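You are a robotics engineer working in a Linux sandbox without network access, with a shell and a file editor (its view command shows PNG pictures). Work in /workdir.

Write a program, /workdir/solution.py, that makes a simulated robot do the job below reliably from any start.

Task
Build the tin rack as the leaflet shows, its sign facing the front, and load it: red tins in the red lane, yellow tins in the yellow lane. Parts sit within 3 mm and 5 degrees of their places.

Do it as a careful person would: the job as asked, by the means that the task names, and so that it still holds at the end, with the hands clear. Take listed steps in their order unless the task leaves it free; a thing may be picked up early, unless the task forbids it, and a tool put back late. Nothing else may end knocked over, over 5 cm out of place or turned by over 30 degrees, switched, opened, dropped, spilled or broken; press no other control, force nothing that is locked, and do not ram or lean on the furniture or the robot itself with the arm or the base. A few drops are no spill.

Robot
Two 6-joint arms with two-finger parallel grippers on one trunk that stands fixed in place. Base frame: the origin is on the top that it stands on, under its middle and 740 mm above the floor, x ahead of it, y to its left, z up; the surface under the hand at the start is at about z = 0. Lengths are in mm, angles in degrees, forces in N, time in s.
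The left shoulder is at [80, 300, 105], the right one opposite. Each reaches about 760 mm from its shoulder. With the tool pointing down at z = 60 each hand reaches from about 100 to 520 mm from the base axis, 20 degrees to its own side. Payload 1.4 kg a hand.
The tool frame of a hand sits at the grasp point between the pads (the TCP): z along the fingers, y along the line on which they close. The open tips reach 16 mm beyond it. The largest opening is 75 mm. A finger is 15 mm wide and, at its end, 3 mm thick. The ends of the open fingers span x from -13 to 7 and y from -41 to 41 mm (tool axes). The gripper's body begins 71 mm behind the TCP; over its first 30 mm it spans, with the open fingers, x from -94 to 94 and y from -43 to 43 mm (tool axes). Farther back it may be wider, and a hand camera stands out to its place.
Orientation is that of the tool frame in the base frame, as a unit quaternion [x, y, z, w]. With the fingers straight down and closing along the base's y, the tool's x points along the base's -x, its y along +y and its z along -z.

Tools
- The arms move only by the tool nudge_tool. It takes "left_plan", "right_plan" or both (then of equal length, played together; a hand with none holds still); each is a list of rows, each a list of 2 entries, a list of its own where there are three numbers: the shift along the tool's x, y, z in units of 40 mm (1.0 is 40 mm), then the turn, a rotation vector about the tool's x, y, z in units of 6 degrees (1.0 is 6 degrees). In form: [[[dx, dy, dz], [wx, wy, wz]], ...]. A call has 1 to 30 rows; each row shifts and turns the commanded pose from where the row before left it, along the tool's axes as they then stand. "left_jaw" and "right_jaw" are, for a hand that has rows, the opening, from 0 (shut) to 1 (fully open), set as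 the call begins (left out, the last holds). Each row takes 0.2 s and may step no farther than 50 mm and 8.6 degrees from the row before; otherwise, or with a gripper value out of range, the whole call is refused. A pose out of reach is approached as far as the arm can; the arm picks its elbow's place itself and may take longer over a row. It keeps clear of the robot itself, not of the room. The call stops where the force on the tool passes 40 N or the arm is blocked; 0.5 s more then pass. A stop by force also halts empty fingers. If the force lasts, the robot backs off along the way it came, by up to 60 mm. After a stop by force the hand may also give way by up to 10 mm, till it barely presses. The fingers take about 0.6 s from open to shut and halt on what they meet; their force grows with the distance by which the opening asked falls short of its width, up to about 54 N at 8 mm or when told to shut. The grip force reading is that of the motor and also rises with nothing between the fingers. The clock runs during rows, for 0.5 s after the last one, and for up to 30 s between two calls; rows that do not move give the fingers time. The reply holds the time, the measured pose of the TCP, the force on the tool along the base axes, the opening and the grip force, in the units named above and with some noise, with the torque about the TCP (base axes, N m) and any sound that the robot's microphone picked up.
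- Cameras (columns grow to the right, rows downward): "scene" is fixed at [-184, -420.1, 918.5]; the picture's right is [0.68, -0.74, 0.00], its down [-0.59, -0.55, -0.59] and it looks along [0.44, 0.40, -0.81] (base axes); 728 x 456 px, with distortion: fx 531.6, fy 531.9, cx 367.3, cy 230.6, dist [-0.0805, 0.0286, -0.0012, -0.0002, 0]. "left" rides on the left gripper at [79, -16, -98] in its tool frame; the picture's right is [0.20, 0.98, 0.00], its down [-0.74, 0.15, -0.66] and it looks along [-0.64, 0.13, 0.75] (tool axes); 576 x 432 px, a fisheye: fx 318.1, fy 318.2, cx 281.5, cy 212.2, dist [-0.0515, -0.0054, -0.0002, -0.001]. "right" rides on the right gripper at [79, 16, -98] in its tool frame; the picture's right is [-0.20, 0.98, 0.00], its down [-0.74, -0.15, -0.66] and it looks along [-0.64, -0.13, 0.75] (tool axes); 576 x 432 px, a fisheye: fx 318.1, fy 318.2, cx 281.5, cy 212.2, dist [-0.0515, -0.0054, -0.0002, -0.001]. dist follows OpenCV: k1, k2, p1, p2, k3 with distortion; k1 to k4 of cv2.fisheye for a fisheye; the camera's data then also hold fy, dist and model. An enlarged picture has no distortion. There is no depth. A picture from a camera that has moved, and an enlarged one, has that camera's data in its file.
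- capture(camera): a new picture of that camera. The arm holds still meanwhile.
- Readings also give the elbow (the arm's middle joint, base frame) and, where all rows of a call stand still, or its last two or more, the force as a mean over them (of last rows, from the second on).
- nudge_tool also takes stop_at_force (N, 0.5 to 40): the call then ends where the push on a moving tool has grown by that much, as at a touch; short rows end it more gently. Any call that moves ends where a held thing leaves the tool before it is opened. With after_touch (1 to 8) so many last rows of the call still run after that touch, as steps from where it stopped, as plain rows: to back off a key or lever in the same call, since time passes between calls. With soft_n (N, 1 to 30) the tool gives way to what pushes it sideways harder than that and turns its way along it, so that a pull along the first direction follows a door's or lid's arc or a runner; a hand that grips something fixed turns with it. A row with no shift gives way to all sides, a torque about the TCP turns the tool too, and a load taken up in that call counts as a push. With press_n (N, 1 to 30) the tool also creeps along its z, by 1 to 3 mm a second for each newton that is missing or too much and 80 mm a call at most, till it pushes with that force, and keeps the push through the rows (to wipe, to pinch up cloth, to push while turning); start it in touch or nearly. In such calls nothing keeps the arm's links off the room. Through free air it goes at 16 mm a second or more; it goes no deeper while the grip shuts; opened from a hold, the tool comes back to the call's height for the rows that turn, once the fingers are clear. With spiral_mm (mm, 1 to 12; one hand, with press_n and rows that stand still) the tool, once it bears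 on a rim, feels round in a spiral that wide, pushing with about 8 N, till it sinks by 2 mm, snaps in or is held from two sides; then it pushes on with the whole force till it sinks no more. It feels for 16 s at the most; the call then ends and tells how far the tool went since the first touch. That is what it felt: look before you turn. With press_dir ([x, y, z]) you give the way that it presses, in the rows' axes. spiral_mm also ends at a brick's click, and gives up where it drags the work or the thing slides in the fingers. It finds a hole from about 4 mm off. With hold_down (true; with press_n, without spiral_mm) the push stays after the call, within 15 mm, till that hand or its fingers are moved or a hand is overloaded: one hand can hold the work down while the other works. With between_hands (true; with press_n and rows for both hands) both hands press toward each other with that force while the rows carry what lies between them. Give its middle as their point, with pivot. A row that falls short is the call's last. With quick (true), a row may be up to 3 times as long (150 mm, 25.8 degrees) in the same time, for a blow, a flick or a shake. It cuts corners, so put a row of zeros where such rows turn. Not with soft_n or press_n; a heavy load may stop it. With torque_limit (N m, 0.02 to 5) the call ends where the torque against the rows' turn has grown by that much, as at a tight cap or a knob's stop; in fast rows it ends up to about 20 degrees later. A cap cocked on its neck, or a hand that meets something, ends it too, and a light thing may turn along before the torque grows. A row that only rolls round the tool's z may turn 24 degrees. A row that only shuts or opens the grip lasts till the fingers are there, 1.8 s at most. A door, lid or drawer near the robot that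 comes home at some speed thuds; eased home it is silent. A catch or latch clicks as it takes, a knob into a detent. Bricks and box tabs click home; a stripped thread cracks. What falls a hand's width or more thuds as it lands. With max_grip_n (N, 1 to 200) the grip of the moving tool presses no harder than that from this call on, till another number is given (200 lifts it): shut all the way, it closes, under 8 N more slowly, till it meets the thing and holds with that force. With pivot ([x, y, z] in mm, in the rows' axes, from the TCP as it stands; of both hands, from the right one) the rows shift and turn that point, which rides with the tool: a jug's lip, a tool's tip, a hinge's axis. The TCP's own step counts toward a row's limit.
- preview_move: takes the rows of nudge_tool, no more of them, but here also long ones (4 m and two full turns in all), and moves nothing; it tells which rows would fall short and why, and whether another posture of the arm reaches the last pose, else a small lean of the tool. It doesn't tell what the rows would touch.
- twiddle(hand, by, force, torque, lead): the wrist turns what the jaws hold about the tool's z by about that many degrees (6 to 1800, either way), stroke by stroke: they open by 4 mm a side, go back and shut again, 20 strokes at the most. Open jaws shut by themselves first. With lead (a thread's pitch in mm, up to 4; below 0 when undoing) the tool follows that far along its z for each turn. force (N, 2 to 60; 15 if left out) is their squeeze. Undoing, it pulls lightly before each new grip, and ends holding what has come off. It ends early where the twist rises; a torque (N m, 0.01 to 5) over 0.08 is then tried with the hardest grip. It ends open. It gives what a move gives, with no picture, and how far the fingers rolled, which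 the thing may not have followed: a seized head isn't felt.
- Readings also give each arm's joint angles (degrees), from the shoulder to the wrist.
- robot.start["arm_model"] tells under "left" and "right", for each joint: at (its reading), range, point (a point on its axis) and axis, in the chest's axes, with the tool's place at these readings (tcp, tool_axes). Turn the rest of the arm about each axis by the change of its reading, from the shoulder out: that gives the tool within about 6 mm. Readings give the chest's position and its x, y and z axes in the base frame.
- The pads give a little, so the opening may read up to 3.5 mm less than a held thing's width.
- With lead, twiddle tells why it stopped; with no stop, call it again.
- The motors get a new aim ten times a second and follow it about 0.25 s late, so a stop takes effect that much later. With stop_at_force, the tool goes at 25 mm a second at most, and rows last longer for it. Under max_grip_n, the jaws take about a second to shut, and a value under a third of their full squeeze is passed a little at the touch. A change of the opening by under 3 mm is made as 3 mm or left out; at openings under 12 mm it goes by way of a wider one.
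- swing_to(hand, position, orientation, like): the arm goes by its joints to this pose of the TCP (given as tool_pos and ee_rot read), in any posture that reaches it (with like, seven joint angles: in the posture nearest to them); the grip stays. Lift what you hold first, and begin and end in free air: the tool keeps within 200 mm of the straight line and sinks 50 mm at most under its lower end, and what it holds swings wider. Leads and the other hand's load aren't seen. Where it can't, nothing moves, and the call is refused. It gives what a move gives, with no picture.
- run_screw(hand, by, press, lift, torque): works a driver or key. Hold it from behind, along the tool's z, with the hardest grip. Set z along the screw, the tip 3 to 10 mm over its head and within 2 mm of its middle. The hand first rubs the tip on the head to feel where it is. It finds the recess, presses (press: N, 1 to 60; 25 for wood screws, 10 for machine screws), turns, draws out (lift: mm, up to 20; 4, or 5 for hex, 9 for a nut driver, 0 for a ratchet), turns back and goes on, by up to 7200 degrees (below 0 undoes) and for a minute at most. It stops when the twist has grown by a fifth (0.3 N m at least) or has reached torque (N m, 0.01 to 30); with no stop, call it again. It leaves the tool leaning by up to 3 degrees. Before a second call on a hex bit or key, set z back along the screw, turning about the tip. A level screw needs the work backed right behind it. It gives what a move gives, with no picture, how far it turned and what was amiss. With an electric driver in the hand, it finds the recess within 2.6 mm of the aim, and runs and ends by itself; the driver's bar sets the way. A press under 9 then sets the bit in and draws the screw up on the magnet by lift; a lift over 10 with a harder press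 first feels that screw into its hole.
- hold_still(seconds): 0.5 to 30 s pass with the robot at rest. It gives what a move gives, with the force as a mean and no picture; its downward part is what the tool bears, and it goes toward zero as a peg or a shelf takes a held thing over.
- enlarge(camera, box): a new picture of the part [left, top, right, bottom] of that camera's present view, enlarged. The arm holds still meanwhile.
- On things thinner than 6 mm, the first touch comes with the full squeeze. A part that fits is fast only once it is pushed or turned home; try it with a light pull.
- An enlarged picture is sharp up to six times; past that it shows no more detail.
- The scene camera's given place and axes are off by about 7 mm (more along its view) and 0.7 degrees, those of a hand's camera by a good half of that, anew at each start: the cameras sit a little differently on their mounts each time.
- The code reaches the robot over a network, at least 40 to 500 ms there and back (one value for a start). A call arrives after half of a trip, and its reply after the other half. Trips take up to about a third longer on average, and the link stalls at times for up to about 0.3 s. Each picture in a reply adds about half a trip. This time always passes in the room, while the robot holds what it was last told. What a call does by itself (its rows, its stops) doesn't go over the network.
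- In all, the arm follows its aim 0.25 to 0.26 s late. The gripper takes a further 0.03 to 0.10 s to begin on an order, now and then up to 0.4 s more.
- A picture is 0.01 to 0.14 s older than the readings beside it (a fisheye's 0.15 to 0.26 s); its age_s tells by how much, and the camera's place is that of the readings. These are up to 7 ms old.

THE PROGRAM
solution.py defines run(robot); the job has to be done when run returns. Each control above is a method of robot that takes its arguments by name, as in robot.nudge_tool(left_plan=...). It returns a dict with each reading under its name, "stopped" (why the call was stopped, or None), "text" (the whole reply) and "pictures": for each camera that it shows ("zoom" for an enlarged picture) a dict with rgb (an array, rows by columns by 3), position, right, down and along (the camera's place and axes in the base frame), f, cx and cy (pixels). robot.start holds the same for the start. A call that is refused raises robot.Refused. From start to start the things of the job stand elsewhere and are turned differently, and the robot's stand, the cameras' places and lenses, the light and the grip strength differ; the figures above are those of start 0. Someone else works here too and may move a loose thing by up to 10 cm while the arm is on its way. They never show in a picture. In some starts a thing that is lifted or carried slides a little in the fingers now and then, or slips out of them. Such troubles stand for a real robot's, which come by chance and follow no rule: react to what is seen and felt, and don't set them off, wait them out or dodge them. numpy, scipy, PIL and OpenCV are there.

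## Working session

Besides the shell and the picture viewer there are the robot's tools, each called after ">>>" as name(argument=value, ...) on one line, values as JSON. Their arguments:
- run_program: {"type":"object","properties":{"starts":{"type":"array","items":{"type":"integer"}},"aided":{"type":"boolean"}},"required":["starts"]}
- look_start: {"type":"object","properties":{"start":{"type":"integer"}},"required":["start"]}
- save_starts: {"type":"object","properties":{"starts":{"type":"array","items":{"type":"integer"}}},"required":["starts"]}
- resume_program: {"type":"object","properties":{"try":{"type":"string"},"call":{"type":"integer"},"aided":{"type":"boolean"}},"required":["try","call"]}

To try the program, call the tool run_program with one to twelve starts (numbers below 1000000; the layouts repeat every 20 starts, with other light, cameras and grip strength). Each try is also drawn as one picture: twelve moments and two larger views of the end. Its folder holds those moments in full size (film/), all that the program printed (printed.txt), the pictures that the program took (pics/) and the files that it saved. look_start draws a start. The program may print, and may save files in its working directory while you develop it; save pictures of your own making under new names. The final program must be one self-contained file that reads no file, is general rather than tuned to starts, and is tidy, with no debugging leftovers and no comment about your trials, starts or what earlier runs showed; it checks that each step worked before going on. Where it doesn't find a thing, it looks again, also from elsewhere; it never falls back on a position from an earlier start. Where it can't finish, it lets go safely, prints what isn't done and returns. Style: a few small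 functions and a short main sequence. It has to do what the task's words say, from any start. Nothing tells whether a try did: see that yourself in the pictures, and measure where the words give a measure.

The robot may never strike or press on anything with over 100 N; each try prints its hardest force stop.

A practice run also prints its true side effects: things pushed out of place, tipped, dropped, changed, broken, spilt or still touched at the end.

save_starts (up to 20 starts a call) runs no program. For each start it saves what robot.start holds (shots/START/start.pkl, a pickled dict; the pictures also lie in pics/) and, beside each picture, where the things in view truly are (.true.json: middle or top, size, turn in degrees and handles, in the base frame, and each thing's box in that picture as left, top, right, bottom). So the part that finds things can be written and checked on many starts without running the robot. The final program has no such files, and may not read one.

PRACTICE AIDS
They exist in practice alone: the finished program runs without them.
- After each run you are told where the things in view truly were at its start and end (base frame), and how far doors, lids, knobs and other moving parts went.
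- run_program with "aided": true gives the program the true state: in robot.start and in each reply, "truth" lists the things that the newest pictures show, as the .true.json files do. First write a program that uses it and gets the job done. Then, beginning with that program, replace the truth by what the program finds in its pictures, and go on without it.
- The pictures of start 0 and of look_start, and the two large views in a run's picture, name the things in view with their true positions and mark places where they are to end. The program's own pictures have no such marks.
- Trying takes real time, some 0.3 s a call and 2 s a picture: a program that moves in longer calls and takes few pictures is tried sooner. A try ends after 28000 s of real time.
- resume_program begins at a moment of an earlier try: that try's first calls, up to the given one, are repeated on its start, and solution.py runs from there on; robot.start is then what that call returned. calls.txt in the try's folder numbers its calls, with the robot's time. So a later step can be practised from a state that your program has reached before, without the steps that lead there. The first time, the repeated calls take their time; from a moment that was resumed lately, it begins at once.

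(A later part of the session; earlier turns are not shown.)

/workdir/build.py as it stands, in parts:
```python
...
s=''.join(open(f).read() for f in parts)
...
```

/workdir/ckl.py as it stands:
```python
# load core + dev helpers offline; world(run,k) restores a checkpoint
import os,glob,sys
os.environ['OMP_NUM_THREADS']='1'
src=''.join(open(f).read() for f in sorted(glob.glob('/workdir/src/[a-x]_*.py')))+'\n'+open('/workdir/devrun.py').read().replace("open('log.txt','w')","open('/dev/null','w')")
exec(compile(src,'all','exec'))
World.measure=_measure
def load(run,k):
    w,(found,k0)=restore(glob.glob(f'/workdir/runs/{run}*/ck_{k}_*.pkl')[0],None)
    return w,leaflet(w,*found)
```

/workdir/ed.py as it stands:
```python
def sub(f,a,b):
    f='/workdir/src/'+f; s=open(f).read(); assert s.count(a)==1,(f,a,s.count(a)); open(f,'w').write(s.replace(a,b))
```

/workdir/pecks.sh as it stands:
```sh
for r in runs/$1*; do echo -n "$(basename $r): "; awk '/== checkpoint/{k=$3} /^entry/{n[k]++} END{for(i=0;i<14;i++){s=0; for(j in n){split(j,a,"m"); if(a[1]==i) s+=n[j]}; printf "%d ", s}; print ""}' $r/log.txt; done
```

```bash
cd /workdir; cat build.py; cat devrun.py; wc -l src/*
```

```text
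import sys,glob,re
parts=sorted(f for f in glob.glob('/workdir/src/[a-x]_*.py'))
s=''.join(open(f).read() for f in parts)
open('/workdir/core.py','w').write(s)
if sys.argv[1:]==['final']:
    s=''.join(l for l in s.splitlines(True) if not re.match(r'\s*(if .*: )?log\(',l))
    assert not re.search(r'(?<![\w.])(log|trouble)\(',s)
else:
    for extra in sys.argv[1:]: s+='\n'+open(extra).read()
open('/workdir/solution.py','w').write(s)
# ---- development helpers (never in the final file)
import pickle, time
np.set_printoptions(precision=2,suppress=True,linewidth=170)
LOG=open('log.txt','w')
def log(*a): print(*a,file=LOG,flush=True)
def truth_pose(t):
    n=t['name']; c=np.array(t['centre'],float); yaw=t['yaw']; z0=t['foot_top_z'][0]
    if n=='tin rack base': return BASE, shift(c[0],c[1],z0)@turn(Z,yaw)
    if n=='lane wall': return WALL, shift(c[0],c[1],z0)@turn(Z,yaw+90)
    if n=='cross bar': return BAR, shift(c[0],c[1],z0)@turn(Z,yaw)
    if n=='rack sign': return SIGN, shift(c[0],c[1],z0)@turn(Z,yaw)
    if n=='lane ramp': return RAMP, shift(c[0],c[1],c[2]-16)@turn(Z,yaw+90)
    if n=='tomato paste tin': return TINS['red'], shift(*c)@turn(Z,yaw)
    if n=='chilli paste tin': return TINS['yellow'], shift(*c)@turn(Z,yaw)
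    return None,None
_n=[0,None,None,0]
_measure=World.measure
_init=Picture.__init__
def _pinit(self,data,eye):
    _init(self,data,eye); self.data=data
Picture.__init__=_pinit
def _m(self,thing,picture):
    eye=picture.eye; guess,cov=self.expect(eye,thing); bl=self.blockers(eye,thing)
    t0=time.process_time()
    f=_measure(self,thing,picture)
    if _n[1] is not picture:
        _n[0]+=1; _n[1]=picture; _n[3]=0
        im=cv2.resize(picture.data['rgb'][...,::-1],None,fx=1.5,fy=1.5,interpolation=cv2.INTER_CUBIC)
        _n[2]=(255*(im/255.)**0.7).astype(np.uint8)
    e=seen_edges(picture,thing.shape,f.pose,bl)
    for u,v in picture.project(apply(f.pose,e[:,:3])):
        cv2.circle(_n[2],(int((u+0.5)*24-8),int((v+0.5)*24-8)),9,(0,255,0) if f.share>=0.6 else (0,0,255),-1,cv2.LINE_AA,4)
    cv2.imwrite(f'o{_n[0]:03d}.jpg',_n[2],[1,88])
    pickle.dump(dict(pic=picture.data,name=thing.shape.name,guess=guess,cov=cov,blockers=bl,pose=f.pose,opening=eye.opening),open(f'm{_n[0]:03d}_{_n[3]}.pkl','wb')); _n[3]+=1
    log(f'  o{_n[0]:03d} {eye.side[0]} {thing.shape.name:10s} {f.share:.2f}/{f.support:.2f}/{f.count} d',vector_of(inv(guess)@f.pose),'s',np.sqrt(np.diag(cov)),f'{time.process_time()-t0:.1f}s')
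    return f
World.measure=_m
class Spy:
    def __init__(s,robot): s.r=robot; s.n=0; s.spent={}; s.t0=time.time(); s.start=robot.start; s.Refused=robot.Refused
    def __getattr__(s,name):
        f=getattr(s.r,name)
        def call(**k):
            t0=time.time(); r=f(**k); s.n+=1; s.spent[name]=s.spent.get(name,0)+time.time()-t0
            if 'time' in r and name not in('capture','enlarge'): s.last=r
            if 'truth' in r: s.truth=r['truth']
            if name not in('capture','enlarge','preview_move'):
                side='left' if 'left_plan' in k else 'right'
                o={a:(np.round(b,1).tolist() if not isinstance(b,str) else b) for a,b in k.items() if 'plan' not in a}
                extra=' '.join(l for l in r['text'].split('\n') if l.split(':')[0] not in s.start and 'mean force' not in l and 'joints allow' not in l)
                log(f"#{s.n} {r['time']:.0f}s {side[0]} {len(k.get(side+'_plan',[]))} {o or ''} p",np.array(r[side+'_tool_pos']).round(1),'f',np.array(r.get(side+'_mean force',r[side+'_wrist_force'])).round(),'q',np.array(r[side+'_joint angles'])[[0,1,3,4,5,6]].round().astype(int),'g',r[side+'_finger_gap'],r['stopped'] or '',extra[:300])
            return r
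        return call

# ---- checkpoints
import copyreg, os, glob, io
def _shape_named(n,o): return hand_shape(o) if n=='hand' else globals()[n]if n in globals() else TINS[n]
class _P(pickle.Pickler):
    def persistent_id(s,o):
        if isinstance(o,Spy): return ('robot',0)
        if isinstance(o,Shape):
            for n,v in list(globals().items())+list(TINS.items()):
                if v is o: return (n,0)
            return ('hand',75)
def checkpoint(tag,world,state):
    with open(f'ck_{tag}_{world.robot.n}.pkl','wb') as f: _P(f).dump((world,state))
    log('== checkpoint',tag,'call',world.robot.n,'real',round(time.time()-world.robot.t0),{k[:4]:round(v) for k,v in world.robot.spent.items()})
def restore(path,robot):
    class U(pickle.Unpickler):
        def persistent_load(s,k): return robot if k[0]=='robot' else _shape_named(*k)
        def find_class(s,m,n): return globals()[n] if n in('World','Arm','Part','Picture','Step','Seat') else super().find_class(m,n)
    world,state=U(open(path,'rb')).load()
    for a in world.arms: a.shape=hand_shape(round(a.opening*2)/2)
    return world,state
import sys as _sys, types as _types
_mod=_types.ModuleType('devsol'); _sys.modules['devsol']=_mod
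for _c in (World,Arm,Part,Picture): _c.__module__='devsol'; setattr(_mod,_c.__name__,_c)
_st={}
def trouble(step,mishap):
    _st['n']+=1; _st['all']+=1; print('  step',_st['k'],'call',_st['world'].robot.n,mishap)
    checkpoint(f"{_st['k']}m{_st['n']}",_st['world'],(_st['found'],_st['k']))
    if _st['n']>=_st['cfg'].get('mishaps',9): raise KeyboardInterrupt
def trouble_truth(world,tag,every=False):
    if 'truth' not in world.robot.start: return
    tr={}
    for cam in ('scene','left','right'):
        r=world.robot.capture(camera=cam)
        for t in r.get('truth',[]): tr[(t['name'],tuple(t['centre']))]=t['tilt']
        if any('sign' in n for n,_ in tr): break
    print(' ',tag,'true tilt',[t for (n,_),t in tr.items() if ('sign' in n or every and 'tin' not in n)])
def run(robot):
    robot=Spy(robot)
    cfg=eval(open('/workdir/cfg.txt').read())
    if cfg.get('resume'):
        path=glob.glob('/workdir/runs/%s*/ck_%s_*.pkl'%cfg['resume'])[0]
        world,(found,k0)=restore(path,robot); world.__dict__.setdefault('leaflet',[450,world.base.pose()[1,3]]); robot.n=int(path.split('_')[-1][:-4])
        if 'm' in str(cfg['resume'][1]):
            real=advance
            def once(step): globals()['advance']=real; raise Mishap('resumed')
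            globals()['advance']=once
    else:
        world=World(robot); found=survey(world); k0=0
        for p in world.parts: log(p.shape.name,vector_of(p.pose()))
    steps=leaflet(world,*found); _st.update(world=world,found=found,cfg=cfg,all=0)
    try:
        for k,step in enumerate(steps):
            if k0<=k<cfg.get('until',99) and k not in cfg.get('skip',()):
                if k==8: trouble_truth(world,'placed')
                _st.update(k=k,n=0); checkpoint(k,world,(found,k))
                try: do(step)
                except KeyboardInterrupt:
                    back_off(world)
                    if any(a.load for a in world.arms) or _st['all']>=14 or not world.base.known: raise
                    print('SKIPPED step',k)
    except (KeyboardInterrupt,Mishap) as e: print('STOPPED at step',k,e); return
    checkpoint(min(cfg.get('until',99),len(steps)),world,(found,cfg.get('until',99)))
    if 'until' not in cfg:
        try: secure(steps); true_up(steps[7])
        except Mishap as e: print('SECURE',e)
        withdraw(world)
        trouble_truth(world,'end',True)
    print('done, real',round(time.time()-robot.t0))
  120 src/a_geom.py
  195 src/b_shapes.py
  219 src/c_vision.py
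  120 src/d_world.py
  204 src/e_arm.py
  128 src/f_plan.py
  188 src/g_look.py
  366 src/h_grip.py
  324 src/i_job.py
 1864 total
```

```bash
cd /workdir; ls -la src src_v11; ls runs | tail -15; ls lint.py ed.py ckl.py exp_sign.py t45.py mis.sh pecks.sh final_v11.py 2>&1; grep -n "true_up\|stands_upright\|straighten" src/*.py; diff -r src_v11 src
```

```text
src:
total 112
drwxr-xr-x  2 agent agent  4096 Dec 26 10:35 .
drwxr-xr-x 21 agent agent  4096 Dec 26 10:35 ..
-rw-r--r--  1 agent agent  3795 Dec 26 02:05 a_geom.py
-rw-r--r--  1 agent agent  9561 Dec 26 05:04 b_shapes.py
-rw-r--r--  1 agent agent 11654 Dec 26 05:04 c_vision.py
-rw-r--r--  1 agent agent  5855 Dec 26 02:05 d_world.py
-rw-r--r--  1 agent agent  9094 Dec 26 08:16 e_arm.py
-rw-r--r--  1 agent agent  5959 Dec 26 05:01 f_plan.py
-rw-r--r--  1 agent agent  9346 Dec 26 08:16 g_look.py
-rw-r--r--  1 agent agent 18472 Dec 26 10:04 h_grip.py
-rw-r--r--  1 agent agent 14489 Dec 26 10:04 i_job.py

src_v11:
total 8
drwxr-xr-x  2 agent agent 4096 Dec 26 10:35 .
drwxr-xr-x 21 agent agent 4096 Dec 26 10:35 ..
054_start174
055_start173
055_start176
055_start177
055_start178
055_start179
055_start180
055_start183
055_start187
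055_start188
055_start189
055_start191
055_start195
056_start170
057_start170
ls: cannot access 'lint.py': No such file or directory
ls: cannot access 'ed.py': No such file or directory
ls: cannot access 'ckl.py': No such file or directory
ls: cannot access 'exp_sign.py': No such file or directory
ls: cannot access 't45.py': No such file or directory
ls: cannot access 'mis.sh': No such file or directory
ls: cannot access 'pecks.sh': No such file or directory
ls: cannot access 'final_v11.py': No such file or directory
src/i_job.py:261:def stands_upright(step):
src/i_job.py:274:def straighten(step):
src/i_job.py:289:def true_up(step):
src/i_job.py:295:            if stands_upright(step):
src/i_job.py:297:            straighten(step)
src/i_job.py:320:        true_up(next(step for step in steps if step.part.shape is SIGN))
Only in src: a_geom.py
Only in src: b_shapes.py
Only in src: c_vision.py
Only in src: d_world.py
Only in src: e_arm.py
Only in src: f_plan.py
Only in src: g_look.py
Only in src: h_grip.py
Only in src: i_job.py
```

```bash
cd /workdir; cat src/h_grip.py
```

```text
# ---------------------------------------------------------------- taking and placing

UPRIGHT = [np.eye(4)]
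LEANING = [shift(z=17) @ turn(X, lean) @ shift(z=abs(lean) / 4 - 17) for lean in (0, -8, 8, -16, 16)]
ROLLED = [turn(Z, yaw) @ turn(X, roll) for yaw in (0, 180) for roll in range(-30, 31, 10)]

# Where along a part the fingers may go, how high their tips stay and which turns of the part serve as well;
# how high it may stand and still count as in; how far its leading corner is tilted, sunk and pushed along.
Handling = namedtuple("Handling", "offsets tips twins slack dip bite push")
HANDLING = {WALL: Handling((5, -10, 20), 25, UPRIGHT, 4, 3, 7.5, 4),
            RAMP: Handling((12, 25, 0), 8.5, LEANING, 3, 0, 5, 0),
            BAR: Handling((-36, -26, -16, 16, 26, 36), 15, TWO_WAYS, 5, 0, 8, 0),
            SIGN: Handling((-36, -26, -16, 16, 26, 36), 15, UPRIGHT, 4, 5, 8.6, 4.5),
            **{tin: Handling((0, -6, 6, -12, 12), -17, ROLLED, 14, 12, 8, 5.5) for tin in TINS.values()}}
SLID, CREPT = [(5, 0, 10, 0, 4, 0), (10, 0, 15, 0, 20, 0)], [(2.5, 0, 1.5, 0, 5, 0)]
PECKS = [(0, 0), (0, 0), (-1.2, -0.8), (1.2, 0.8), (-1.2, 0.8), (1.2, -0.8), (0, 0)]
STRIDE, SUNK = 4, 10

# A pose in the base's frame where a part may be let go, how deep it lies, and which end goes in first.
Seat = namedtuple("Seat", "pose cost depth end", defaults=(0, 1))
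Grip = namedtuple("Grip", "ease arm twin tool seat")


def ease_of(obstacles, T, points, rise):
    """From 0 (just possible) to 1, how well the tool can be at T, rise from there and move along its fingers."""
    room = lambda U: room_of(obstacles.arm.joints(U))
    free = (min(room(T), room(shift(z=rise) @ T), room(T @ shift(z=-55)) + 15) - 3) / 8
    if free < 0:
        return free
    return min(free, (min(obstacles.gap(T @ shift(z=-back), points) for back in (0, 20, 45)) - 0.5) / 4, 1)


def best_seat(obstacles, part, tool, seats):
    """How easy the easiest of the seats is with the tool at this pose on the part, and that seat."""
    points, base = hand_shape(part.shape.thickness + 4.5).rim, part.world.base.pose()
    return max(((ease_of(obstacles, base @ seat.pose @ tool, points, seat.depth + 7) - seat.cost, seat)
                for seat in seats), key=first)


def grips(arm, part, seats):
    """Merits and grips that suit both where the part is and one of its seats. After a mishap they vary a little."""
    how, points = HANDLING[part.shape], hand_shape(part.shape.thickness + 18).rim
    here, there = Obstacles(arm, [arm.other]), Obstacles(arm, [arm.other, part])
    rng, variety = np.random.default_rng(arm.world.troubles), 0.07 * min(arm.world.troubles, 3)
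    awkward = lambda twin: abs(twin[1, 2]) * (2 if part.shape is RAMP else 0.5)
    for x, tilt, side in product(how.offsets, range(-50, 51, 5), (0, 180)):
        height = how.tips + 16 * np.cos(np.radians(tilt)) + (how.tips > 0) * 7 * abs(np.sin(np.radians(tilt)))
        tool = shift(x, 0, height) @ turn(Z, side) @ DOWN @ turn(Y, tilt)
        ease, twin = max(((ease_of(here, part.pose() @ twin @ tool, points, 12) - awkward(twin), twin)
                          for twin in how.twins), key=first)
        if ease > -0.5:
            other, seat = best_seat(there, part, tool, seats)
            cost = abs(tilt) / 100 + abs(x - max(how.offsets[0], 0)) / 100 + variety * rng.random()
            cost += (part.shape in (BAR, SIGN)) * inv(tool)[0, 3] / 300
            yield min(ease, other) + 0.2 * (ease + other) - cost, Grip(min(ease, other), arm, twin, tool, seat)


def choose_grip(arm, part, seats):
    """The best grip of this arm or, where that is poor, of the other one."""
    options = list(grips(arm, part, seats))
    if not options or max(options, key=first)[1].ease < 0.2:
        options += [(merit - 0.2, grip) for merit, grip in grips(arm.other, part, seats)]
    grip = max(options, key=first, default=(0, None))[1]
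    if grip is None or grip.ease < -0.5:
        raise Mishap(f"there is no way to grip the {part.shape.name}")
    log("grip", part.shape.name, round(grip.ease, 2), grip.tool[:3, 3], grip.tool[:3, 2], grip.twin[1, :3], vector_of(grip.seat.pose), grip.arm.side)
    return grip


def held_grip(part, seats):
    """The grip that a hand has on the part now, with the seat that suits it best."""
    arm, tool = part.parent, inv(part.pose()) @ part.parent.pose()
    ease, seat = best_seat(Obstacles(arm, [arm.other]), part, tool, seats)
    return Grip(ease + seat.cost, arm, np.eye(4), tool, seat)


def check_grip(arm, part):
    """The fingers' opening tells whether the part is still between them."""
    if abs(arm.opening + 1 - part.shape.thickness) > 2.6 or arm.opening < 0.8:
        if part.parent is arm:
            part.put(part.pose(), (3, 3, 8, 3, 3, 3))
        part.known = False
        arm.jaw(min(part.shape.thickness + 22, 73))
        raise Mishap(f"the {part.shape.name} is not between the fingers")


def release(arm, opening):
    arm.jaw(opening)
    arm.line(arm.pose() @ shift(z=-55))


def approach(part, grip):
    """Bring the open fingers round the part, looking on the way in that it is still there."""
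    world, arm = part.world, grip.arm
    goal = lambda back: part.pose() @ grip.twin @ grip.tool @ shift(z=-back)
    travel(arm, arm.nearest(goal(60)), opening=min(part.shape.thickness + 22, 73))
    doubts, sure = [] if part.parent is world.kit else [NUDGED], 0.8 - 0.1 * min(world.troubles, 2)
    part.doubt((4 if part.shape.round else 1.5, 1.5, 0.5, 0, 0, 0.5))
    for back, least in ((22, 0.6), (0, 0.5)):
        picture = arm.snap()
        if not (world.see(part, picture, least=least, doubts=doubts) or world.see(part, picture, sure=sure)):
            part.known = False
            raise Mishap(f"the {part.shape.name} is not where it was")
        arm.line(goal(back), 12)


def shut_on(arm, part):
    """Shut the fingers on a part. Where they meet the rails that it stands in instead, try a little higher."""
    arm.jaw(0)
    for _ in range(3):
        if part.parent is arm.world.kit and arm.opening > part.shape.thickness + 8:
            arm.jaw(part.shape.thickness + 22)
            arm.line(shift(z=3.5) @ arm.pose())
            arm.jaw(0)
    check_grip(arm, part)


def draw_out(arm, part):
    """Draw a gripped plate up out of the rails of the parts board, or leave it there if it sticks."""
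    start = arm.pose()
    arm.line(shift(z=22) @ start, 12, touching=True)
    log("rise", (arm.pose() - start)[:3, 3])
    if arm.pose()[2, 3] < start[2, 3] + 12:
        arm.line(start, 12, touching=True)
        release(arm, part.shape.thickness + 16)
        arm.world.kit.doubt(ON_TABLE)
        part.known = False
        raise Mishap(f"the {part.shape.name} sticks in its rails")


def pick(part, grip, lift=50):
    """Take the part and lift it clear."""
    arm = grip.arm
    approach(part, grip)
    shut_on(arm, part)
    start = arm.pose()
    off = vector_of(inv(part.pose() @ grip.twin @ grip.tool) @ start) * (1, 0, 1, 0, 1, 0)
    if part.parent is part.world.kit:
        draw_out(arm, part)
    part.origin = start, part.pose(), part.parent
    part.put(arm.pose() @ inv(grip.tool @ pose_of(off)), (2, 0.6, 2, 0.7, 1.5, 0.7), arm)
    arm.line(shift(z=lift) @ start, 12)
    check_grip(arm, part)


def blur_of(lens, camera, shape, T, solids):
    """How unsure, in mm, a picture from that camera pose would leave a shape at T."""
    M = inv(camera) @ T
    others = [(inv(camera) @ U, planes, margin) for U, planes, margin in solids if planes is not shape.solids[0]]
    edges = seen_edges(lens, shape, M, others)
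    J = edge_motion(lens, M, edges)[3] * np.linalg.norm(M[:3, 3]) / 300 if len(edges) else np.zeros((0, 6))
    return np.sqrt(np.trace(inv(J.T @ J + 0.1 * np.eye(6))))


def view_cost(part, grip, T):
    """A function that tells how poorly the free arm, at given joint readings, would watch the part held at T."""
    world, arm, eye, hand = part.world, grip.arm, grip.arm.other, hand_shape(part.shape.thickness)
    working, berth = limbs(arm.side, joints_for(arm.side, T @ grip.tool)[0]), 60 + 20 * min(world.troubles, 3)
    others = [other for other in world.parts if other.known and other is not part]
    solids = [(other.pose(), planes, 0.0) for other in others for planes in other.shape.solids]
    solids += [(T @ grip.tool, planes, 1.5) for planes in hand.solids]
    solids += [(np.eye(4), planes, 0.0) for planes in working]
    ends = [np.vstack([apply(shift(z=z) @ U @ grip.tool, hand.rim) for z in (0, 70)])
            for U in (T, part.pose() @ grip.twin)]
    busy = [hull(np.vstack(ends))] + [hull(points) for points in ends] + working

    def cost(q):
        pose = eye.pose_at(q)
        gaps = [(apply(pose, eye.shape.rim) @ planes[:, :3].T + planes[:, 3]).max(1).min() for planes in busy]
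        if min(gaps[1:]) < berth:
            return 99 + berth - min(gaps[1:])
        hiding = solids + [(pose, planes, 1.5) for planes in hand_shape(75).solids]
        blur = sum(blur_of(eye.lens, pose @ eye.mount, shape, U, hiding)
                   for shape, U in ((part.shape, T), (BASE, world.base.pose())))
        stale = world.troubles > 0 and np.linalg.norm((pose @ eye.mount - eye.camera())[:3, 3]) < 80
        sight = (inv(T) @ pose @ eye.mount)[:3, 3]
        behind = (part.shape is SIGN) * max(0, 0.26 + sight[1] / np.linalg.norm(sight))
        return np.log(blur) + max(0, 100 - gaps[0]) / 40 + 0.5 * stale + 3 * behind

    return cost


def watch(part, grip):
    """Bring the free hand out of the way, to where its camera will best see the rack and the part over its seat."""
    eye, base = grip.arm.other, part.world.base.pose()
    T = shift(z=grip.seat.depth / 2) @ base @ grip.seat.pose
    if part.shape.round:
        return make_way(eye, T[:3, 3], part.pose()[:3, 3])
    point, cost = apply(base, (0, 0, 45)), view_cost(part, grip, T)
    options = [(cost(eye.q) - 0.15, eye.q)]
    for good, distance, aside in ((0.9, 390, 10), (1.7, 460, 10), (2, 420, 28), (2.3, 480, 28)):
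        if min(options, key=first)[0] > good:
            views = list(vantages(eye, point, distance, own_bearing(eye, point), 45, 55, 40, aside))
            options += [(cost(q) + extra / 10 + (aside - 10) / 80, q) for extra, q in views[::len(views) // 70 + 1]]
    best = min(options, key=first)[1]
    log("watch", round(np.exp(min(options, key=first)[0]), 2), best)
    if best is not eye.q:
        travel(eye, best, opening=75)


def built(world, *shapes):
    return [part for part in world.base.contents if part.shape in shapes]


def overlook(eye, part, own=False):
    """A picture of the rack and a part, by the hand that handles it or the watching one. It tells where the rack is."""
    world, base = eye.world, eye.world.base
    picture = eye.snap(None if own else np.vstack([base.points(), part.points()]))
    doubts = [] if own or part.shape is SIGN else [(3, 3, 0, 0, 0, 2)]
    seen = [world.see(base, picture, least=0.75 if own else 0.6, doubts=doubts)]
    if part.shape.round or part.shape is BAR or not (own or seen[0]):
        marks = built(world, WALL, BAR) if part.shape.round else built(world, WALL)
        seen += [world.see(mark, picture, least=0.7, sure=0.85) for mark in marks if mark is not part]
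    if not any(seen) and own == part.shape.round:
        base.known = False
        raise Mishap("the rack is not where it was")
    return picture


def behold(arm, part, doubts):
    """Measure a part against the rack: a tin by the arm's own camera, other parts by both arms' cameras."""
    eyes = (arm,) if part.shape.round else (arm.other, arm)
    return arm.world.see(part, *[overlook(eye, part, eye is arm) for eye in eyes], doubts=doubts)


def check_held(arm, part, face_on=False):
    """Measure how a part sits in the fingers. The sign, seen edge-on, isn't believed to have slid far."""
    check_grip(arm, part)
    part.doubt((1, 0, 1, 0, 0.7, 0))
    if not behold(arm, part, SLID if face_on or part.shape is not SIGN else CREPT):
        raise Mishap(f"the {part.shape.name} in the hand can't be made out")


def target(part, seat):
    """The seat's pose in the robot's frame; that of a bar or a tin is moved over as far as the walls lean."""
    base = part.world.base.pose()
    tops = [apply(inv(base) @ wall.pose(), (seat.pose[1, 3] - WALL_Y, 0, LOW))[0] for wall in built(part.world, WALL)]
    lean = np.mean(tops) if part.shape is BAR else np.median(tops) if part.shape.round else 0
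    return base @ shift(lean) @ seat.pose


def misfit(part, T):
    """How far any point of the part is from where it would be at the pose T: across, and upward."""
    off = part.points() - apply(T, part.shape.rim)
    return np.linalg.norm(off[:, :2], axis=1).max(), off[:, 2].max()


def show_face(arm, sign, seat):
    """Measure the held sign high over its seat, turned toward the watching camera."""
    shown = shift(z=90) @ target(sign, seat) @ turn(Z, np.copysign(32, SHOULDER[arm.side][1]))
    travel(arm, arm.nearest(shown @ inv(sign.pose()) @ arm.pose()), 35)
    check_held(arm, sign, face_on=True)


def way_down(arm, part, seat, offset=(0, 0), clearance=6):
    """Joint readings that take the held part from over its seat to a little below it.

    One corner dips in first and is pushed to its end of the seat; then the part is levelled.
    """
    how, rim, T = HANDLING[part.shape], part.shape.rim, target(part, seat) @ shift(*offset)
    corner = shift(*T[:3, 3]) @ turn(Z, heading(T)) @ shift(*rim[np.argmax(rim @ (seat.end, 0, -10))] * (1, 0, 1))
    tool, inside = inv(corner) @ T @ inv(part.pose()) @ arm.pose(), max(seat.depth - how.bite, 0)
    dip, push, level = seat.end * how.dip, seat.end * how.push, inside if inside > 1 or not seat.depth else -1.5
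    short = -5.5 * np.sign(push)
    stages = np.array([(short, seat.depth + clearance, dip), (short, inside, dip), (push, inside, dip),
                       (push, level, 0), (0, level, 0), (0, -1.5, 0)])
    way = [stages[0]]
    for stage in stages[1:]:
        way += list(np.linspace(way[-1], stage, STRIDE * int(abs(stage - way[-1]).max() / 14.4 + 0.99) + 1)[1:])
    return [arm.nearest(corner @ shift(along, 0, height) @ turn(Y, tilt) @ tool) for along, height, tilt in way]


def line_up(arm, part, seat, offset):
    """Hover with the part just over its seat till the cameras agree. Gives the way down from there."""
    way = way_down(arm, part, seat, offset)
    for _ in range(3):
        arm.hover(way[0])
        check_held(arm, part)
        better = way_down(arm, part, seat, offset)
        change = arm.apart(arm.q, better[0])
        log("change", round(change, 2))
        if change < 0.9 and arm.apart(way[0], better[0]) < 1.2:
            return way
        way = better
        if change < 3:
            break
    arm.hover(way[0])
    return way


def lower(arm, way, trail=2.0):
    """Go down by stages, urging the shoulder on where it trails. Stop where the load is caught."""
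    free = arm.upthrust
    for i in range(1, len(way), STRIDE):
        stage, urge = way[i:i + STRIDE], np.zeros(6)
        arm.swing(stage, touching=True)
        while arm.above(stage[-1]) > trail:
            log("lag", round(arm.above(stage[-1]), 1), round(arm.above(arm.aim), 1), round(arm.upthrust - free, 1))
            if arm.above(arm.aim) > 11 or arm.upthrust > free + 6:
                return
            urge[1] += 0.35
            arm.swing([stage[-1] + urge], touching=True)


def let_go(arm, part):
    """Open the fingers and draw them back. The sign may tip as the strain leaves the arm, so it gets a second grip."""
    if part.shape is SIGN:
        arm.jaw(13)
        log("first release"); trouble_truth(arm.world, "first release")
        arm.jaw(0)
    part.put(part.pose(), (1.5, 1.5, 1.5, 1, 1, 0.7), None if part.shape is BASE else arm.world.base)
    release(arm, part.shape.thickness + (4.5 if part.shape.round else 10))


def put_back(arm):
    """Lower the load onto the place that it was taken from, and let go."""
    part, (tool, T, parent) = arm.load, arm.load.origin
    sunk = max(0, apply(T, part.shape.rim)[:, 2].min() - apply(tool, arm.load_points())[:, 2].min())
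    way = [arm.nearest(shift(z=height) @ tool) for height in np.arange(50 + sunk, -3, -2.5)]
    travel(arm, way[0], 35)
    arm.hover(way[0])
    lower(arm, way)
    part.put(T, (5, 2, 1, 1, 1, 2), parent)
    part.known = False
    arm.jaw(part.shape.thickness + 3)
    release(arm, part.shape.thickness + 12)


def insert(arm, part, seat):
    """Try the seat till the part is seen to be in, allowing for the arm's drift and aiming a little to each side."""
    slack, drift = HANDLING[part.shape].slack, np.zeros(2)
    for offset in PECKS:
        if held_grip(part, [seat]).ease < -0.8:
            raise Mishap(f"the {part.shape.name} has turned in the fingers")
        for wall in built(arm.world, WALL):
            wall.doubt((0, 0, 0, 0.4, 0, 0))
        way = line_up(arm, part, seat, offset - drift)
        log("entry", tuple((offset - drift).round(1).tolist()), vector_of(inv(shift(z=seat.depth) @ target(part, seat)) @ part.pose()), "lean", (inv(arm.world.base.pose() @ seat.pose) @ target(part, seat))[0, 3].round(1))
        lower(arm, way, max(2, slack / 2))
        log("felt", vector_of(inv(target(part, seat)) @ part.pose()), round(misfit(part, target(part, seat))[1], 1))
        astray = (arm.pose() - arm.pose_at(min(way, key=partial(arm.apart, arm.q))))[:2, 3] @ part.pose()[:2, :2]
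        drift = (drift + np.clip(astray, -3, 3)) / 2
        arm.world.base.doubt((0.5, 0.5, 0, 0, 0, 0.2))
        if misfit(part, target(part, seat))[1] < slack + 2:
            check_held(arm, part)
            log("seen", vector_of(inv(target(part, seat)) @ part.pose()), round(misfit(part, target(part, seat))[1], 1))
            if -SUNK < misfit(part, target(part, seat))[1] < slack:
                return
    raise Mishap(f"the {part.shape.name} doesn't go in")


def place(arm, part, seat):
    """Carry the held part to its seat, put it in and let go."""
    if part.shape is SIGN:
        show_face(arm, part, seat)
    over = lambda seat: way_down(arm, part, seat, clearance=25)[0]
    seat = max((seat._replace(end=end) for end in (1, -1)), key=lambda seat: room_of(over(seat)))
    travel(arm, over(seat), 35)
    check_held(arm, part)
    if seat.depth:
        insert(arm, part, seat)
    else:
        arm.swing(way_down(arm, part, seat)[:-STRIDE], touching=True)
    let_go(arm, part)
```

```bash
cd /workdir; cat src/i_job.py
```

```text
# ---------------------------------------------------------------- the job

ALONG = turn(Z, 90)
Step = namedtuple("Step", "arm part home seats")


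def snug_step(arm, part, home, depth, rests=()):
    return Step(arm, part, home, [Seat(home, 0, depth)] + list(rests))


def tin_step(arm, tin, x, k):
    """Tin number k of a lane is let go a little uphill of where it will come to rest."""
    middle = TOP - 5 + (RAMP_LOW + RAMP_HIGH) / 2 + TIN_R * np.hypot(1, SLOPE)
    on_ramp = lambda y: shift(x, y, middle + SLOPE * (y - RAMP_Y))
    y = WALL_Y - NOTCH + 3 + TIN_R + k * 2 * TIN_R / np.hypot(1, SLOPE)
    releases = product([6.5], (0, 5, 10, 15, 20), [16]) if k == 2 else product((14, 22, 32), (0, 10), [1])
    depth = lambda y: TOP - 8 + np.interp(y - WALL_Y, (-66, 74), (LOW, HIGH)) + TIN_R - on_ramp(y)[2, 3]
    seats = [Seat(shift(z=high) @ on_ramp(y + spare) @ turn(X, roll), spare / 150, depth(y + spare) - high)
             for spare, roll, high in releases]
    return Step(arm, tin, on_ramp(y), seats)


def leaflet(world, ramps, walls, bars, sign, reds, yellows):
    """The steps in the leaflet's order, with the parts' places in the base's frame."""
    left, right = world.arms
    rests = [Seat(shift(60, 0, TOP) @ turn(Z, yaw), 0.6 if 45 <= yaw <= 90 else 0.85)
             for yaw in (50, 65, 120, 135, -50, -65, -120, -135, 30, 150, -30, -150)]
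    steps = [snug_step(right, ramp, shift(x, RAMP_Y, TOP - 5) @ ALONG, 5, rests) for ramp, x in zip(ramps, (-40, 40))]
    steps += [snug_step(left, wall, shift(x, WALL_Y, TOP - 8) @ ALONG, 8) for wall, x in zip(walls, (-PITCH, 0, PITCH))]
    steps += [snug_step(left, bar, shift(0, WALL_Y + y, TOP - 8 + top - 28), 28)
              for bar, y, top in zip(bars[::-1], (NOTCH, -NOTCH), (HIGH, LOW))]
    steps += [snug_step(left, sign, shift(0, SIGN_Y, TOP - 9.5), 9.5)]
    return steps + [tin_step(right, tin, x, k) for tins, x in ((reds, -40), (yellows, 40))
                    for k, tin in enumerate(sorted(tins, key=lambda tin: -tin.pose()[0, 3]))]


def tin_board(world):
    """The board that the tins lie on, as a solid."""
    poses = [part.pose() for part in world.parts if part.shape.round]
    margin = corners((-45, 45), (-55, 55), (0, BOARD))
    return hull(np.vstack([apply(shift(*T[:2, 3]) @ turn(Z, heading(T)), margin) for T in poses]))


def turning_way(base, yaw, z, arm, tool):
    """The room to spare, and the poses by which the base is carried at a height, turned by yaw and set down."""
    start, obstacles = base.pose(), Obstacles(arm, [base, arm.other], -99, [tin_board(base.world)])
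    here, homes = start[:2, 3], corners(range(285, 335, 15), start[1, 3] + np.arange(-100, 101, 5), [0])[:, :2]
    at = lambda place, height, share: shift(*place, height) @ turn(Z, heading(start) + share * yaw)

    def room(way, enough=7):
        reach = min(room_of(arm.joints(T @ tool)) for T in way) - 4
        gap = min(obstacles.gap(T, BASE.rim) for T in way) - 7 if reach > -3 else -99
        return min(2 * reach, gap + 2 * min(reach, 0), enough)

    def way_over(spot):
        way = [at(place, z, 0) for place in np.linspace(here, spot, 6)]
        way += [at(spot, z, share) for share in np.linspace(0, 1, 13)]
        return way + [at(place, z, 1) for place in np.linspace(spot, home, 6)]

    def comfort(place):
        spare = min(room([at(place, 0, 1)], 25), 4 * room([at(place, z, 1)]) + 10)
        halfway = abs(wrap(heading(start) + yaw + 90)) > 45
        return spare - abs(place[0] - 300) / 8 - (abs(place[1]) / 5 if halfway else abs(place[1] - 50) / 50)

    home = max(homes, key=comfort)
    spots = product(range(200, 310, 20), home[1] + np.arange(-70, 71, 10))
    spot = max(spots, key=lambda place: room(way_over(place)[::3], 25))
    way = way_over(spot) + [at(home, height, 1) for height in np.linspace(z, -2, 5)]
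    return room(way) - (z - 26) / 12, way, arm, tool


def turn_base(base):
    """Take the bare base by its middle rib and turn its front toward the robot, by a quarter turn or so at most."""
    wanted, options = wrap(-90 - heading(base.pose())), []
    tools = [shift(z=TOP + 10) @ turn(Z, side) @ DOWN for side in (90, -90)]
    for yaw in (wanted, 0.87 * wanted) if abs(wanted) < 110 else (wanted / 2, wanted / 2 - 180 * np.sign(wanted)):
        if not options or max(options, key=first)[0] < -1.5:
            options += [turning_way(base, yaw, *how) for how in product((26, 38, 55, 75), base.world.arms, tools)]
    room, way, arm, tool = max(options, key=first)
    log("turn", round(room, 1), round(heading(way[-1])), way[8][:3, 3], way[-1][:3, 3], arm.side)
    if room < -7:
        raise Mishap("there is no room to turn the base")
    make_way(arm.other, base.pose()[:3, 3], way[8][:3, 3])
    pick(base, Grip(1, arm, np.eye(4), tool, None), way[0][2, 3] - base.pose()[2, 3])
    path = [arm.nearest(T @ inv(base.pose()) @ arm.pose()) for T in way[:1] * 4 + way]
    for i in range(0, len(path), 5):
        arm.swing(path[i:i + 5], touching=i + 5 >= len(path))
        log("base", vector_of(base.pose()), arm.sag)
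    check_grip(arm, base)
    let_go(arm, base)
    base.put(way[-1] @ shift(z=2), ON_TABLE)
    base.known = False


def askew(base):
    return abs(wrap(heading(base.pose()) + 90)) > 22 or base.points()[:, 2].max() > TOP + 5.5


def guess_landing(step):
    """A part that was lost just over its seat, or over the place it came from, has most likely dropped in there."""
    part, base = step.part, step.part.world.base
    if part.origin and not part.parent:
        for T, parent in (part.origin[1:], (base.pose() @ step.home, base)):
            if misfit(part, T)[0] < 20:
                part.put(T, (4, 1, 1, 1, 1, 1), parent)


def at_home(step):
    across, up = misfit(step.part, step.part.world.base.pose() @ step.home)
    log("home?", step.part.known, vector_of(inv(step.part.world.base.pose() @ step.home) @ step.part.pose()), round(across, 1), round(up, 1))
    wide, high = (12, 5) if step.part.shape.round else (6, 2.7)
    return step.part.parent is step.part.world.base and across < wide and -SUNK < up < high


def face_rack(world, swing):
    for arm in world.arms:
        look_at(arm, apply(world.base.pose(), (0, 0, 45)), 380, swing * np.sign(SHOULDER[arm.side][1]), 45)


def look_over(world, parts, swing=0):
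    """Measure some parts of the rack with both cameras."""
    base = world.base
    face_rack(world, swing)
    pictures = [arm.snap(np.vstack([part.points() for part in [base] + base.contents])) for arm in world.arms]
    world.see(base, *pictures, doubts=[(3, 3, 0, 0, 0, 2)])
    for part in parts:
        part.doubt((0.5, 1, 3, 2, 1.5, 0.5))
    return all([world.see(part, *pictures, least=0.7, doubts=[NUDGED]) for part in parts])


def second_look(step):
    """Measure a placed part afresh from other sides; the sign from further to the front."""
    part, base = step.part, step.part.world.base
    part.put(base.pose() @ step.home, (2, 0.3, 0.3, 0.3, 0.3, 0.3), base)
    part.known = False
    part.known = look_over(part.world, [part], 25 if part.shape is SIGN else 0)
    log("NOTE second look", part.known)


def bring(step):
    """Take the step's part, unless a hand has it already, put it down and see where it has come to rest."""
    part, world = step.part, step.part.world
    if part.parent in world.arms:
        grip = held_grip(part, step.seats)
        if grip.ease < -0.8 or world.troubles % 4 == 3:
            return put_back(grip.arm)
        watch(part, grip)
    else:
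        if part.shape is RAMP:
            tell_ends(step.arm, part)
        worthwhile = [seat for seat in step.seats if seat.depth or misfit(part, world.base.pose() @ seat.pose)[0] > 30]
        grip = choose_grip(step.arm, part, worthwhile)
        watch(part, grip)
        pick(part, grip)
    arm = grip.arm
    place(arm, part, grip.seat)
    if part.shape.round:
        part.put(world.base.pose() @ step.home, (1.5, 2, 1, 0.01, 1, 1), world.base)
    if grip.seat.depth:
        part.known = part.shape is not SIGN and behold(arm, part, [NUDGED])
        if not (part.shape.round or part.known and at_home(step)):
            second_look(step)
    else:
        part.put(world.base.pose() @ grip.seat.pose, (2, 2, 0.3, 0.2, 0.2, 1), world.base)


def back_off(world):
    """Note any load that is lost, and raise any hand that is close to something."""
    for arm in world.arms:
        if arm.load:
            with suppress(Mishap):
                check_grip(arm, arm.load)
        obstacles = Obstacles(arm)
        rise = 0 if world.base.known else 115 - apply(arm.pose(), obstacles.points)[:, 2].min()
        if rise > 0 or obstacles.gap(arm.pose()) < 12:
            arm.line(shift(z=max(rise, 30)) @ arm.pose())


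def untangle(world):
    """Take empty hands to their own sides."""
    for arm in world.arms * 2:
        if not arm.load:
            with suppress(Mishap):
                make_way(arm)


def advance(step):
    """Do the next thing that the step needs. True once its part is seen in its place."""
    part, base = step.part, step.part.world.base
    if base.parent:
        put_back(base.parent)
    elif not base.known:
        find_again(base)
    elif askew(base) and not base.contents:
        turn_base(base)
    elif not part.known:
        guess_landing(step)
        find_again(part)
    elif at_home(step):
        return True
    else:
        bring(step)
    return False


def do(step):
    """Work on a step till its part is seen in its place, starting over after each mishap."""
    world, troubled = step.part.world, None
    world.troubles = 0
    for _ in range(16):
        try:
            if troubled:
                back_off(world)
            if troubled and world.troubles % 2 == 0:
                untangle(world)
            if advance(step):
                return
            troubled = None
        except (Mishap, world.robot.Refused) as mishap:
            log("MISHAP", mishap); trouble(step, mishap)
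            world.troubles, troubled = world.troubles + 1, mishap
    raise Mishap(troubled or f"the {step.part.shape.name} doesn't stay in its place")


def press(step):
    """Press a bar down with shut fingers, over the wall where it stands highest."""
    arm, bar = step.arm, step.part
    rise = lambda x: apply(inv(bar.world.base.pose() @ step.home) @ bar.pose(), (x, 0, 0))[2] - abs(x) / 40
    top = bar.pose() @ shift(max((-PITCH, 0, PITCH), key=rise), 0, 36)
    make_way(arm.other, top[:3, 3])
    obstacles, options = Obstacles(arm, [bar]), []
    for yaw, tilt in product(range(0, 360, 45), range(-30, 31, 10)):
        T = top @ turn(Z, yaw) @ DOWN @ turn(Y, tilt) @ shift(z=-16)
        options.append((ease_of(obstacles, T, hand_shape(0).rim, 20) - abs(tilt) / 100, inv(bar.pose()) @ T))
    tool = max(options, key=first)[1]
    way = lambda: [arm.nearest(shift(z=height) @ bar.pose() @ tool) for height in np.arange(15, -26, -2.5)]
    travel(arm, way()[0], opening=0)
    bar.world.see(bar, arm.snap())
    arm.line(shift(z=15) @ bar.pose() @ tool)
    lower(arm, way())
    log("pressed", vector_of(inv(bar.pose() @ tool) @ arm.pose()))
    arm.line(shift(z=40) @ arm.pose())
    bar.put(bar.world.base.pose() @ step.home, (0.5, 1, 3, 2, 1.5, 0.5), bar.world.base)


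def secure(steps):
    """Loading may lever a wall up, and a bar with it. Check the bars, and press them home if need be."""
    world = steps[0].part.world
    for swing in (0, 25, -25, 10, -10):
        with suppress(Mishap):
            if look_over(world, built(world, BAR), swing):
                high = [step for step in steps if step.part.shape is BAR and not at_home(step)]
                if not high:
                    return
                press(high[-1])
    raise Mishap("the cross bars are not seen to sit right")


def stands_upright(step):
    """Measure how far the sign leans in its slot, by the camera that makes it out best."""
    world, cov, leans = step.part.world, np.diag(np.square((2.5, 2.5, 2.5, 5, 0.7, 0.5))), []
    for eye in world.arms:
        picture = eye.snap(step.part.points())
        upright, solids = inv(eye.camera()) @ world.base.pose() @ step.home, world.blockers(eye, step.part)
        fits = [fit_shape(picture, SIGN, upright @ turn(X, lean), cov, solids) for lean in (-6, 0, 6)]
        leans += [(merit(fit), vector_of(inv(upright) @ fit.pose)[3]) for fit in fits]
    quality, lean = max(leans)
    log("LEAN", np.round(leans, 2).tolist()); trouble_truth(world, "measured %.1f" % lean)
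    return quality > 0.65 and abs(lean) < 2


def straighten(step):
    """Shut the fingers on the sign, squarely over its slot, and let go again."""
    sign, base = step.part, step.part.world.base
    sign.put(base.pose() @ step.home @ shift(z=5), (1, 0.3, 0.3, 0.3, 0.3, 0.3), base)
    _, arm, _, tool, _ = choose_grip(step.arm, sign, step.seats)
    make_way(arm.other, sign.pose()[:3, 3])
    travel(arm, arm.nearest(sign.pose() @ tool @ shift(z=-45)), opening=19)
    for back in (22, 0):
        overlook(arm, sign, own=True)
        arm.line(sign.pose() @ tool @ shift(z=-back), 12)
    log("regrip", vector_of(inv(sign.pose()) @ arm.pose() @ inv(tool)))
    arm.jaw(0)
    release(arm, 13)


def true_up(step):
    """The sign has play in its slot and may tip at a jolt. Check it, and stand it upright if need be."""
    for swing in (25, 32, 18, 25, 32, 18):
        with suppress(Mishap):
            back_off(step.part.world)
            face_rack(step.part.world, swing)
            if stands_upright(step):
                return
            straighten(step)
    raise Mishap("the sign is not seen to stand upright")


def withdraw(world):
    """Put back whatever is still held and take the hands clear."""
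    for arm in world.arms * 2:
        with suppress(Mishap, world.robot.Refused):
            back_off(world)
            if arm.load:
                put_back(arm)
            travel(arm, arm.park)


def run(robot):
    world, undone = World(robot), ["everything"]
    try:
        steps = leaflet(world, *survey(world))
        undone = [step.part.shape.name for step in steps] + ["the last check"]
        for step in steps:
            do(step)
            undone.pop(0)
        secure(steps)
        true_up(next(step for step in steps if step.part.shape is SIGN))
        print("The rack is built and loaded.")
    except (Mishap, robot.Refused) as mishap:
        print(f"Stopped because {mishap}. Not done: {', '.join(undone)}.")
    withdraw(world)
```

```bash
cd /workdir; cat > ed.py <<'E'
def sub(name, old, new):
    p='/workdir/src/'+name; s=open(p).read()
    assert s.count(old)==1, s.count(old)
    open(p,'w').write(s.replace(old,new))
E
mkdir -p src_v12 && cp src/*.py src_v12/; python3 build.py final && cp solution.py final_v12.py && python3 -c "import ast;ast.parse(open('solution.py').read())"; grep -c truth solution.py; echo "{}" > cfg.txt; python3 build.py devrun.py
```

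```text
0
```

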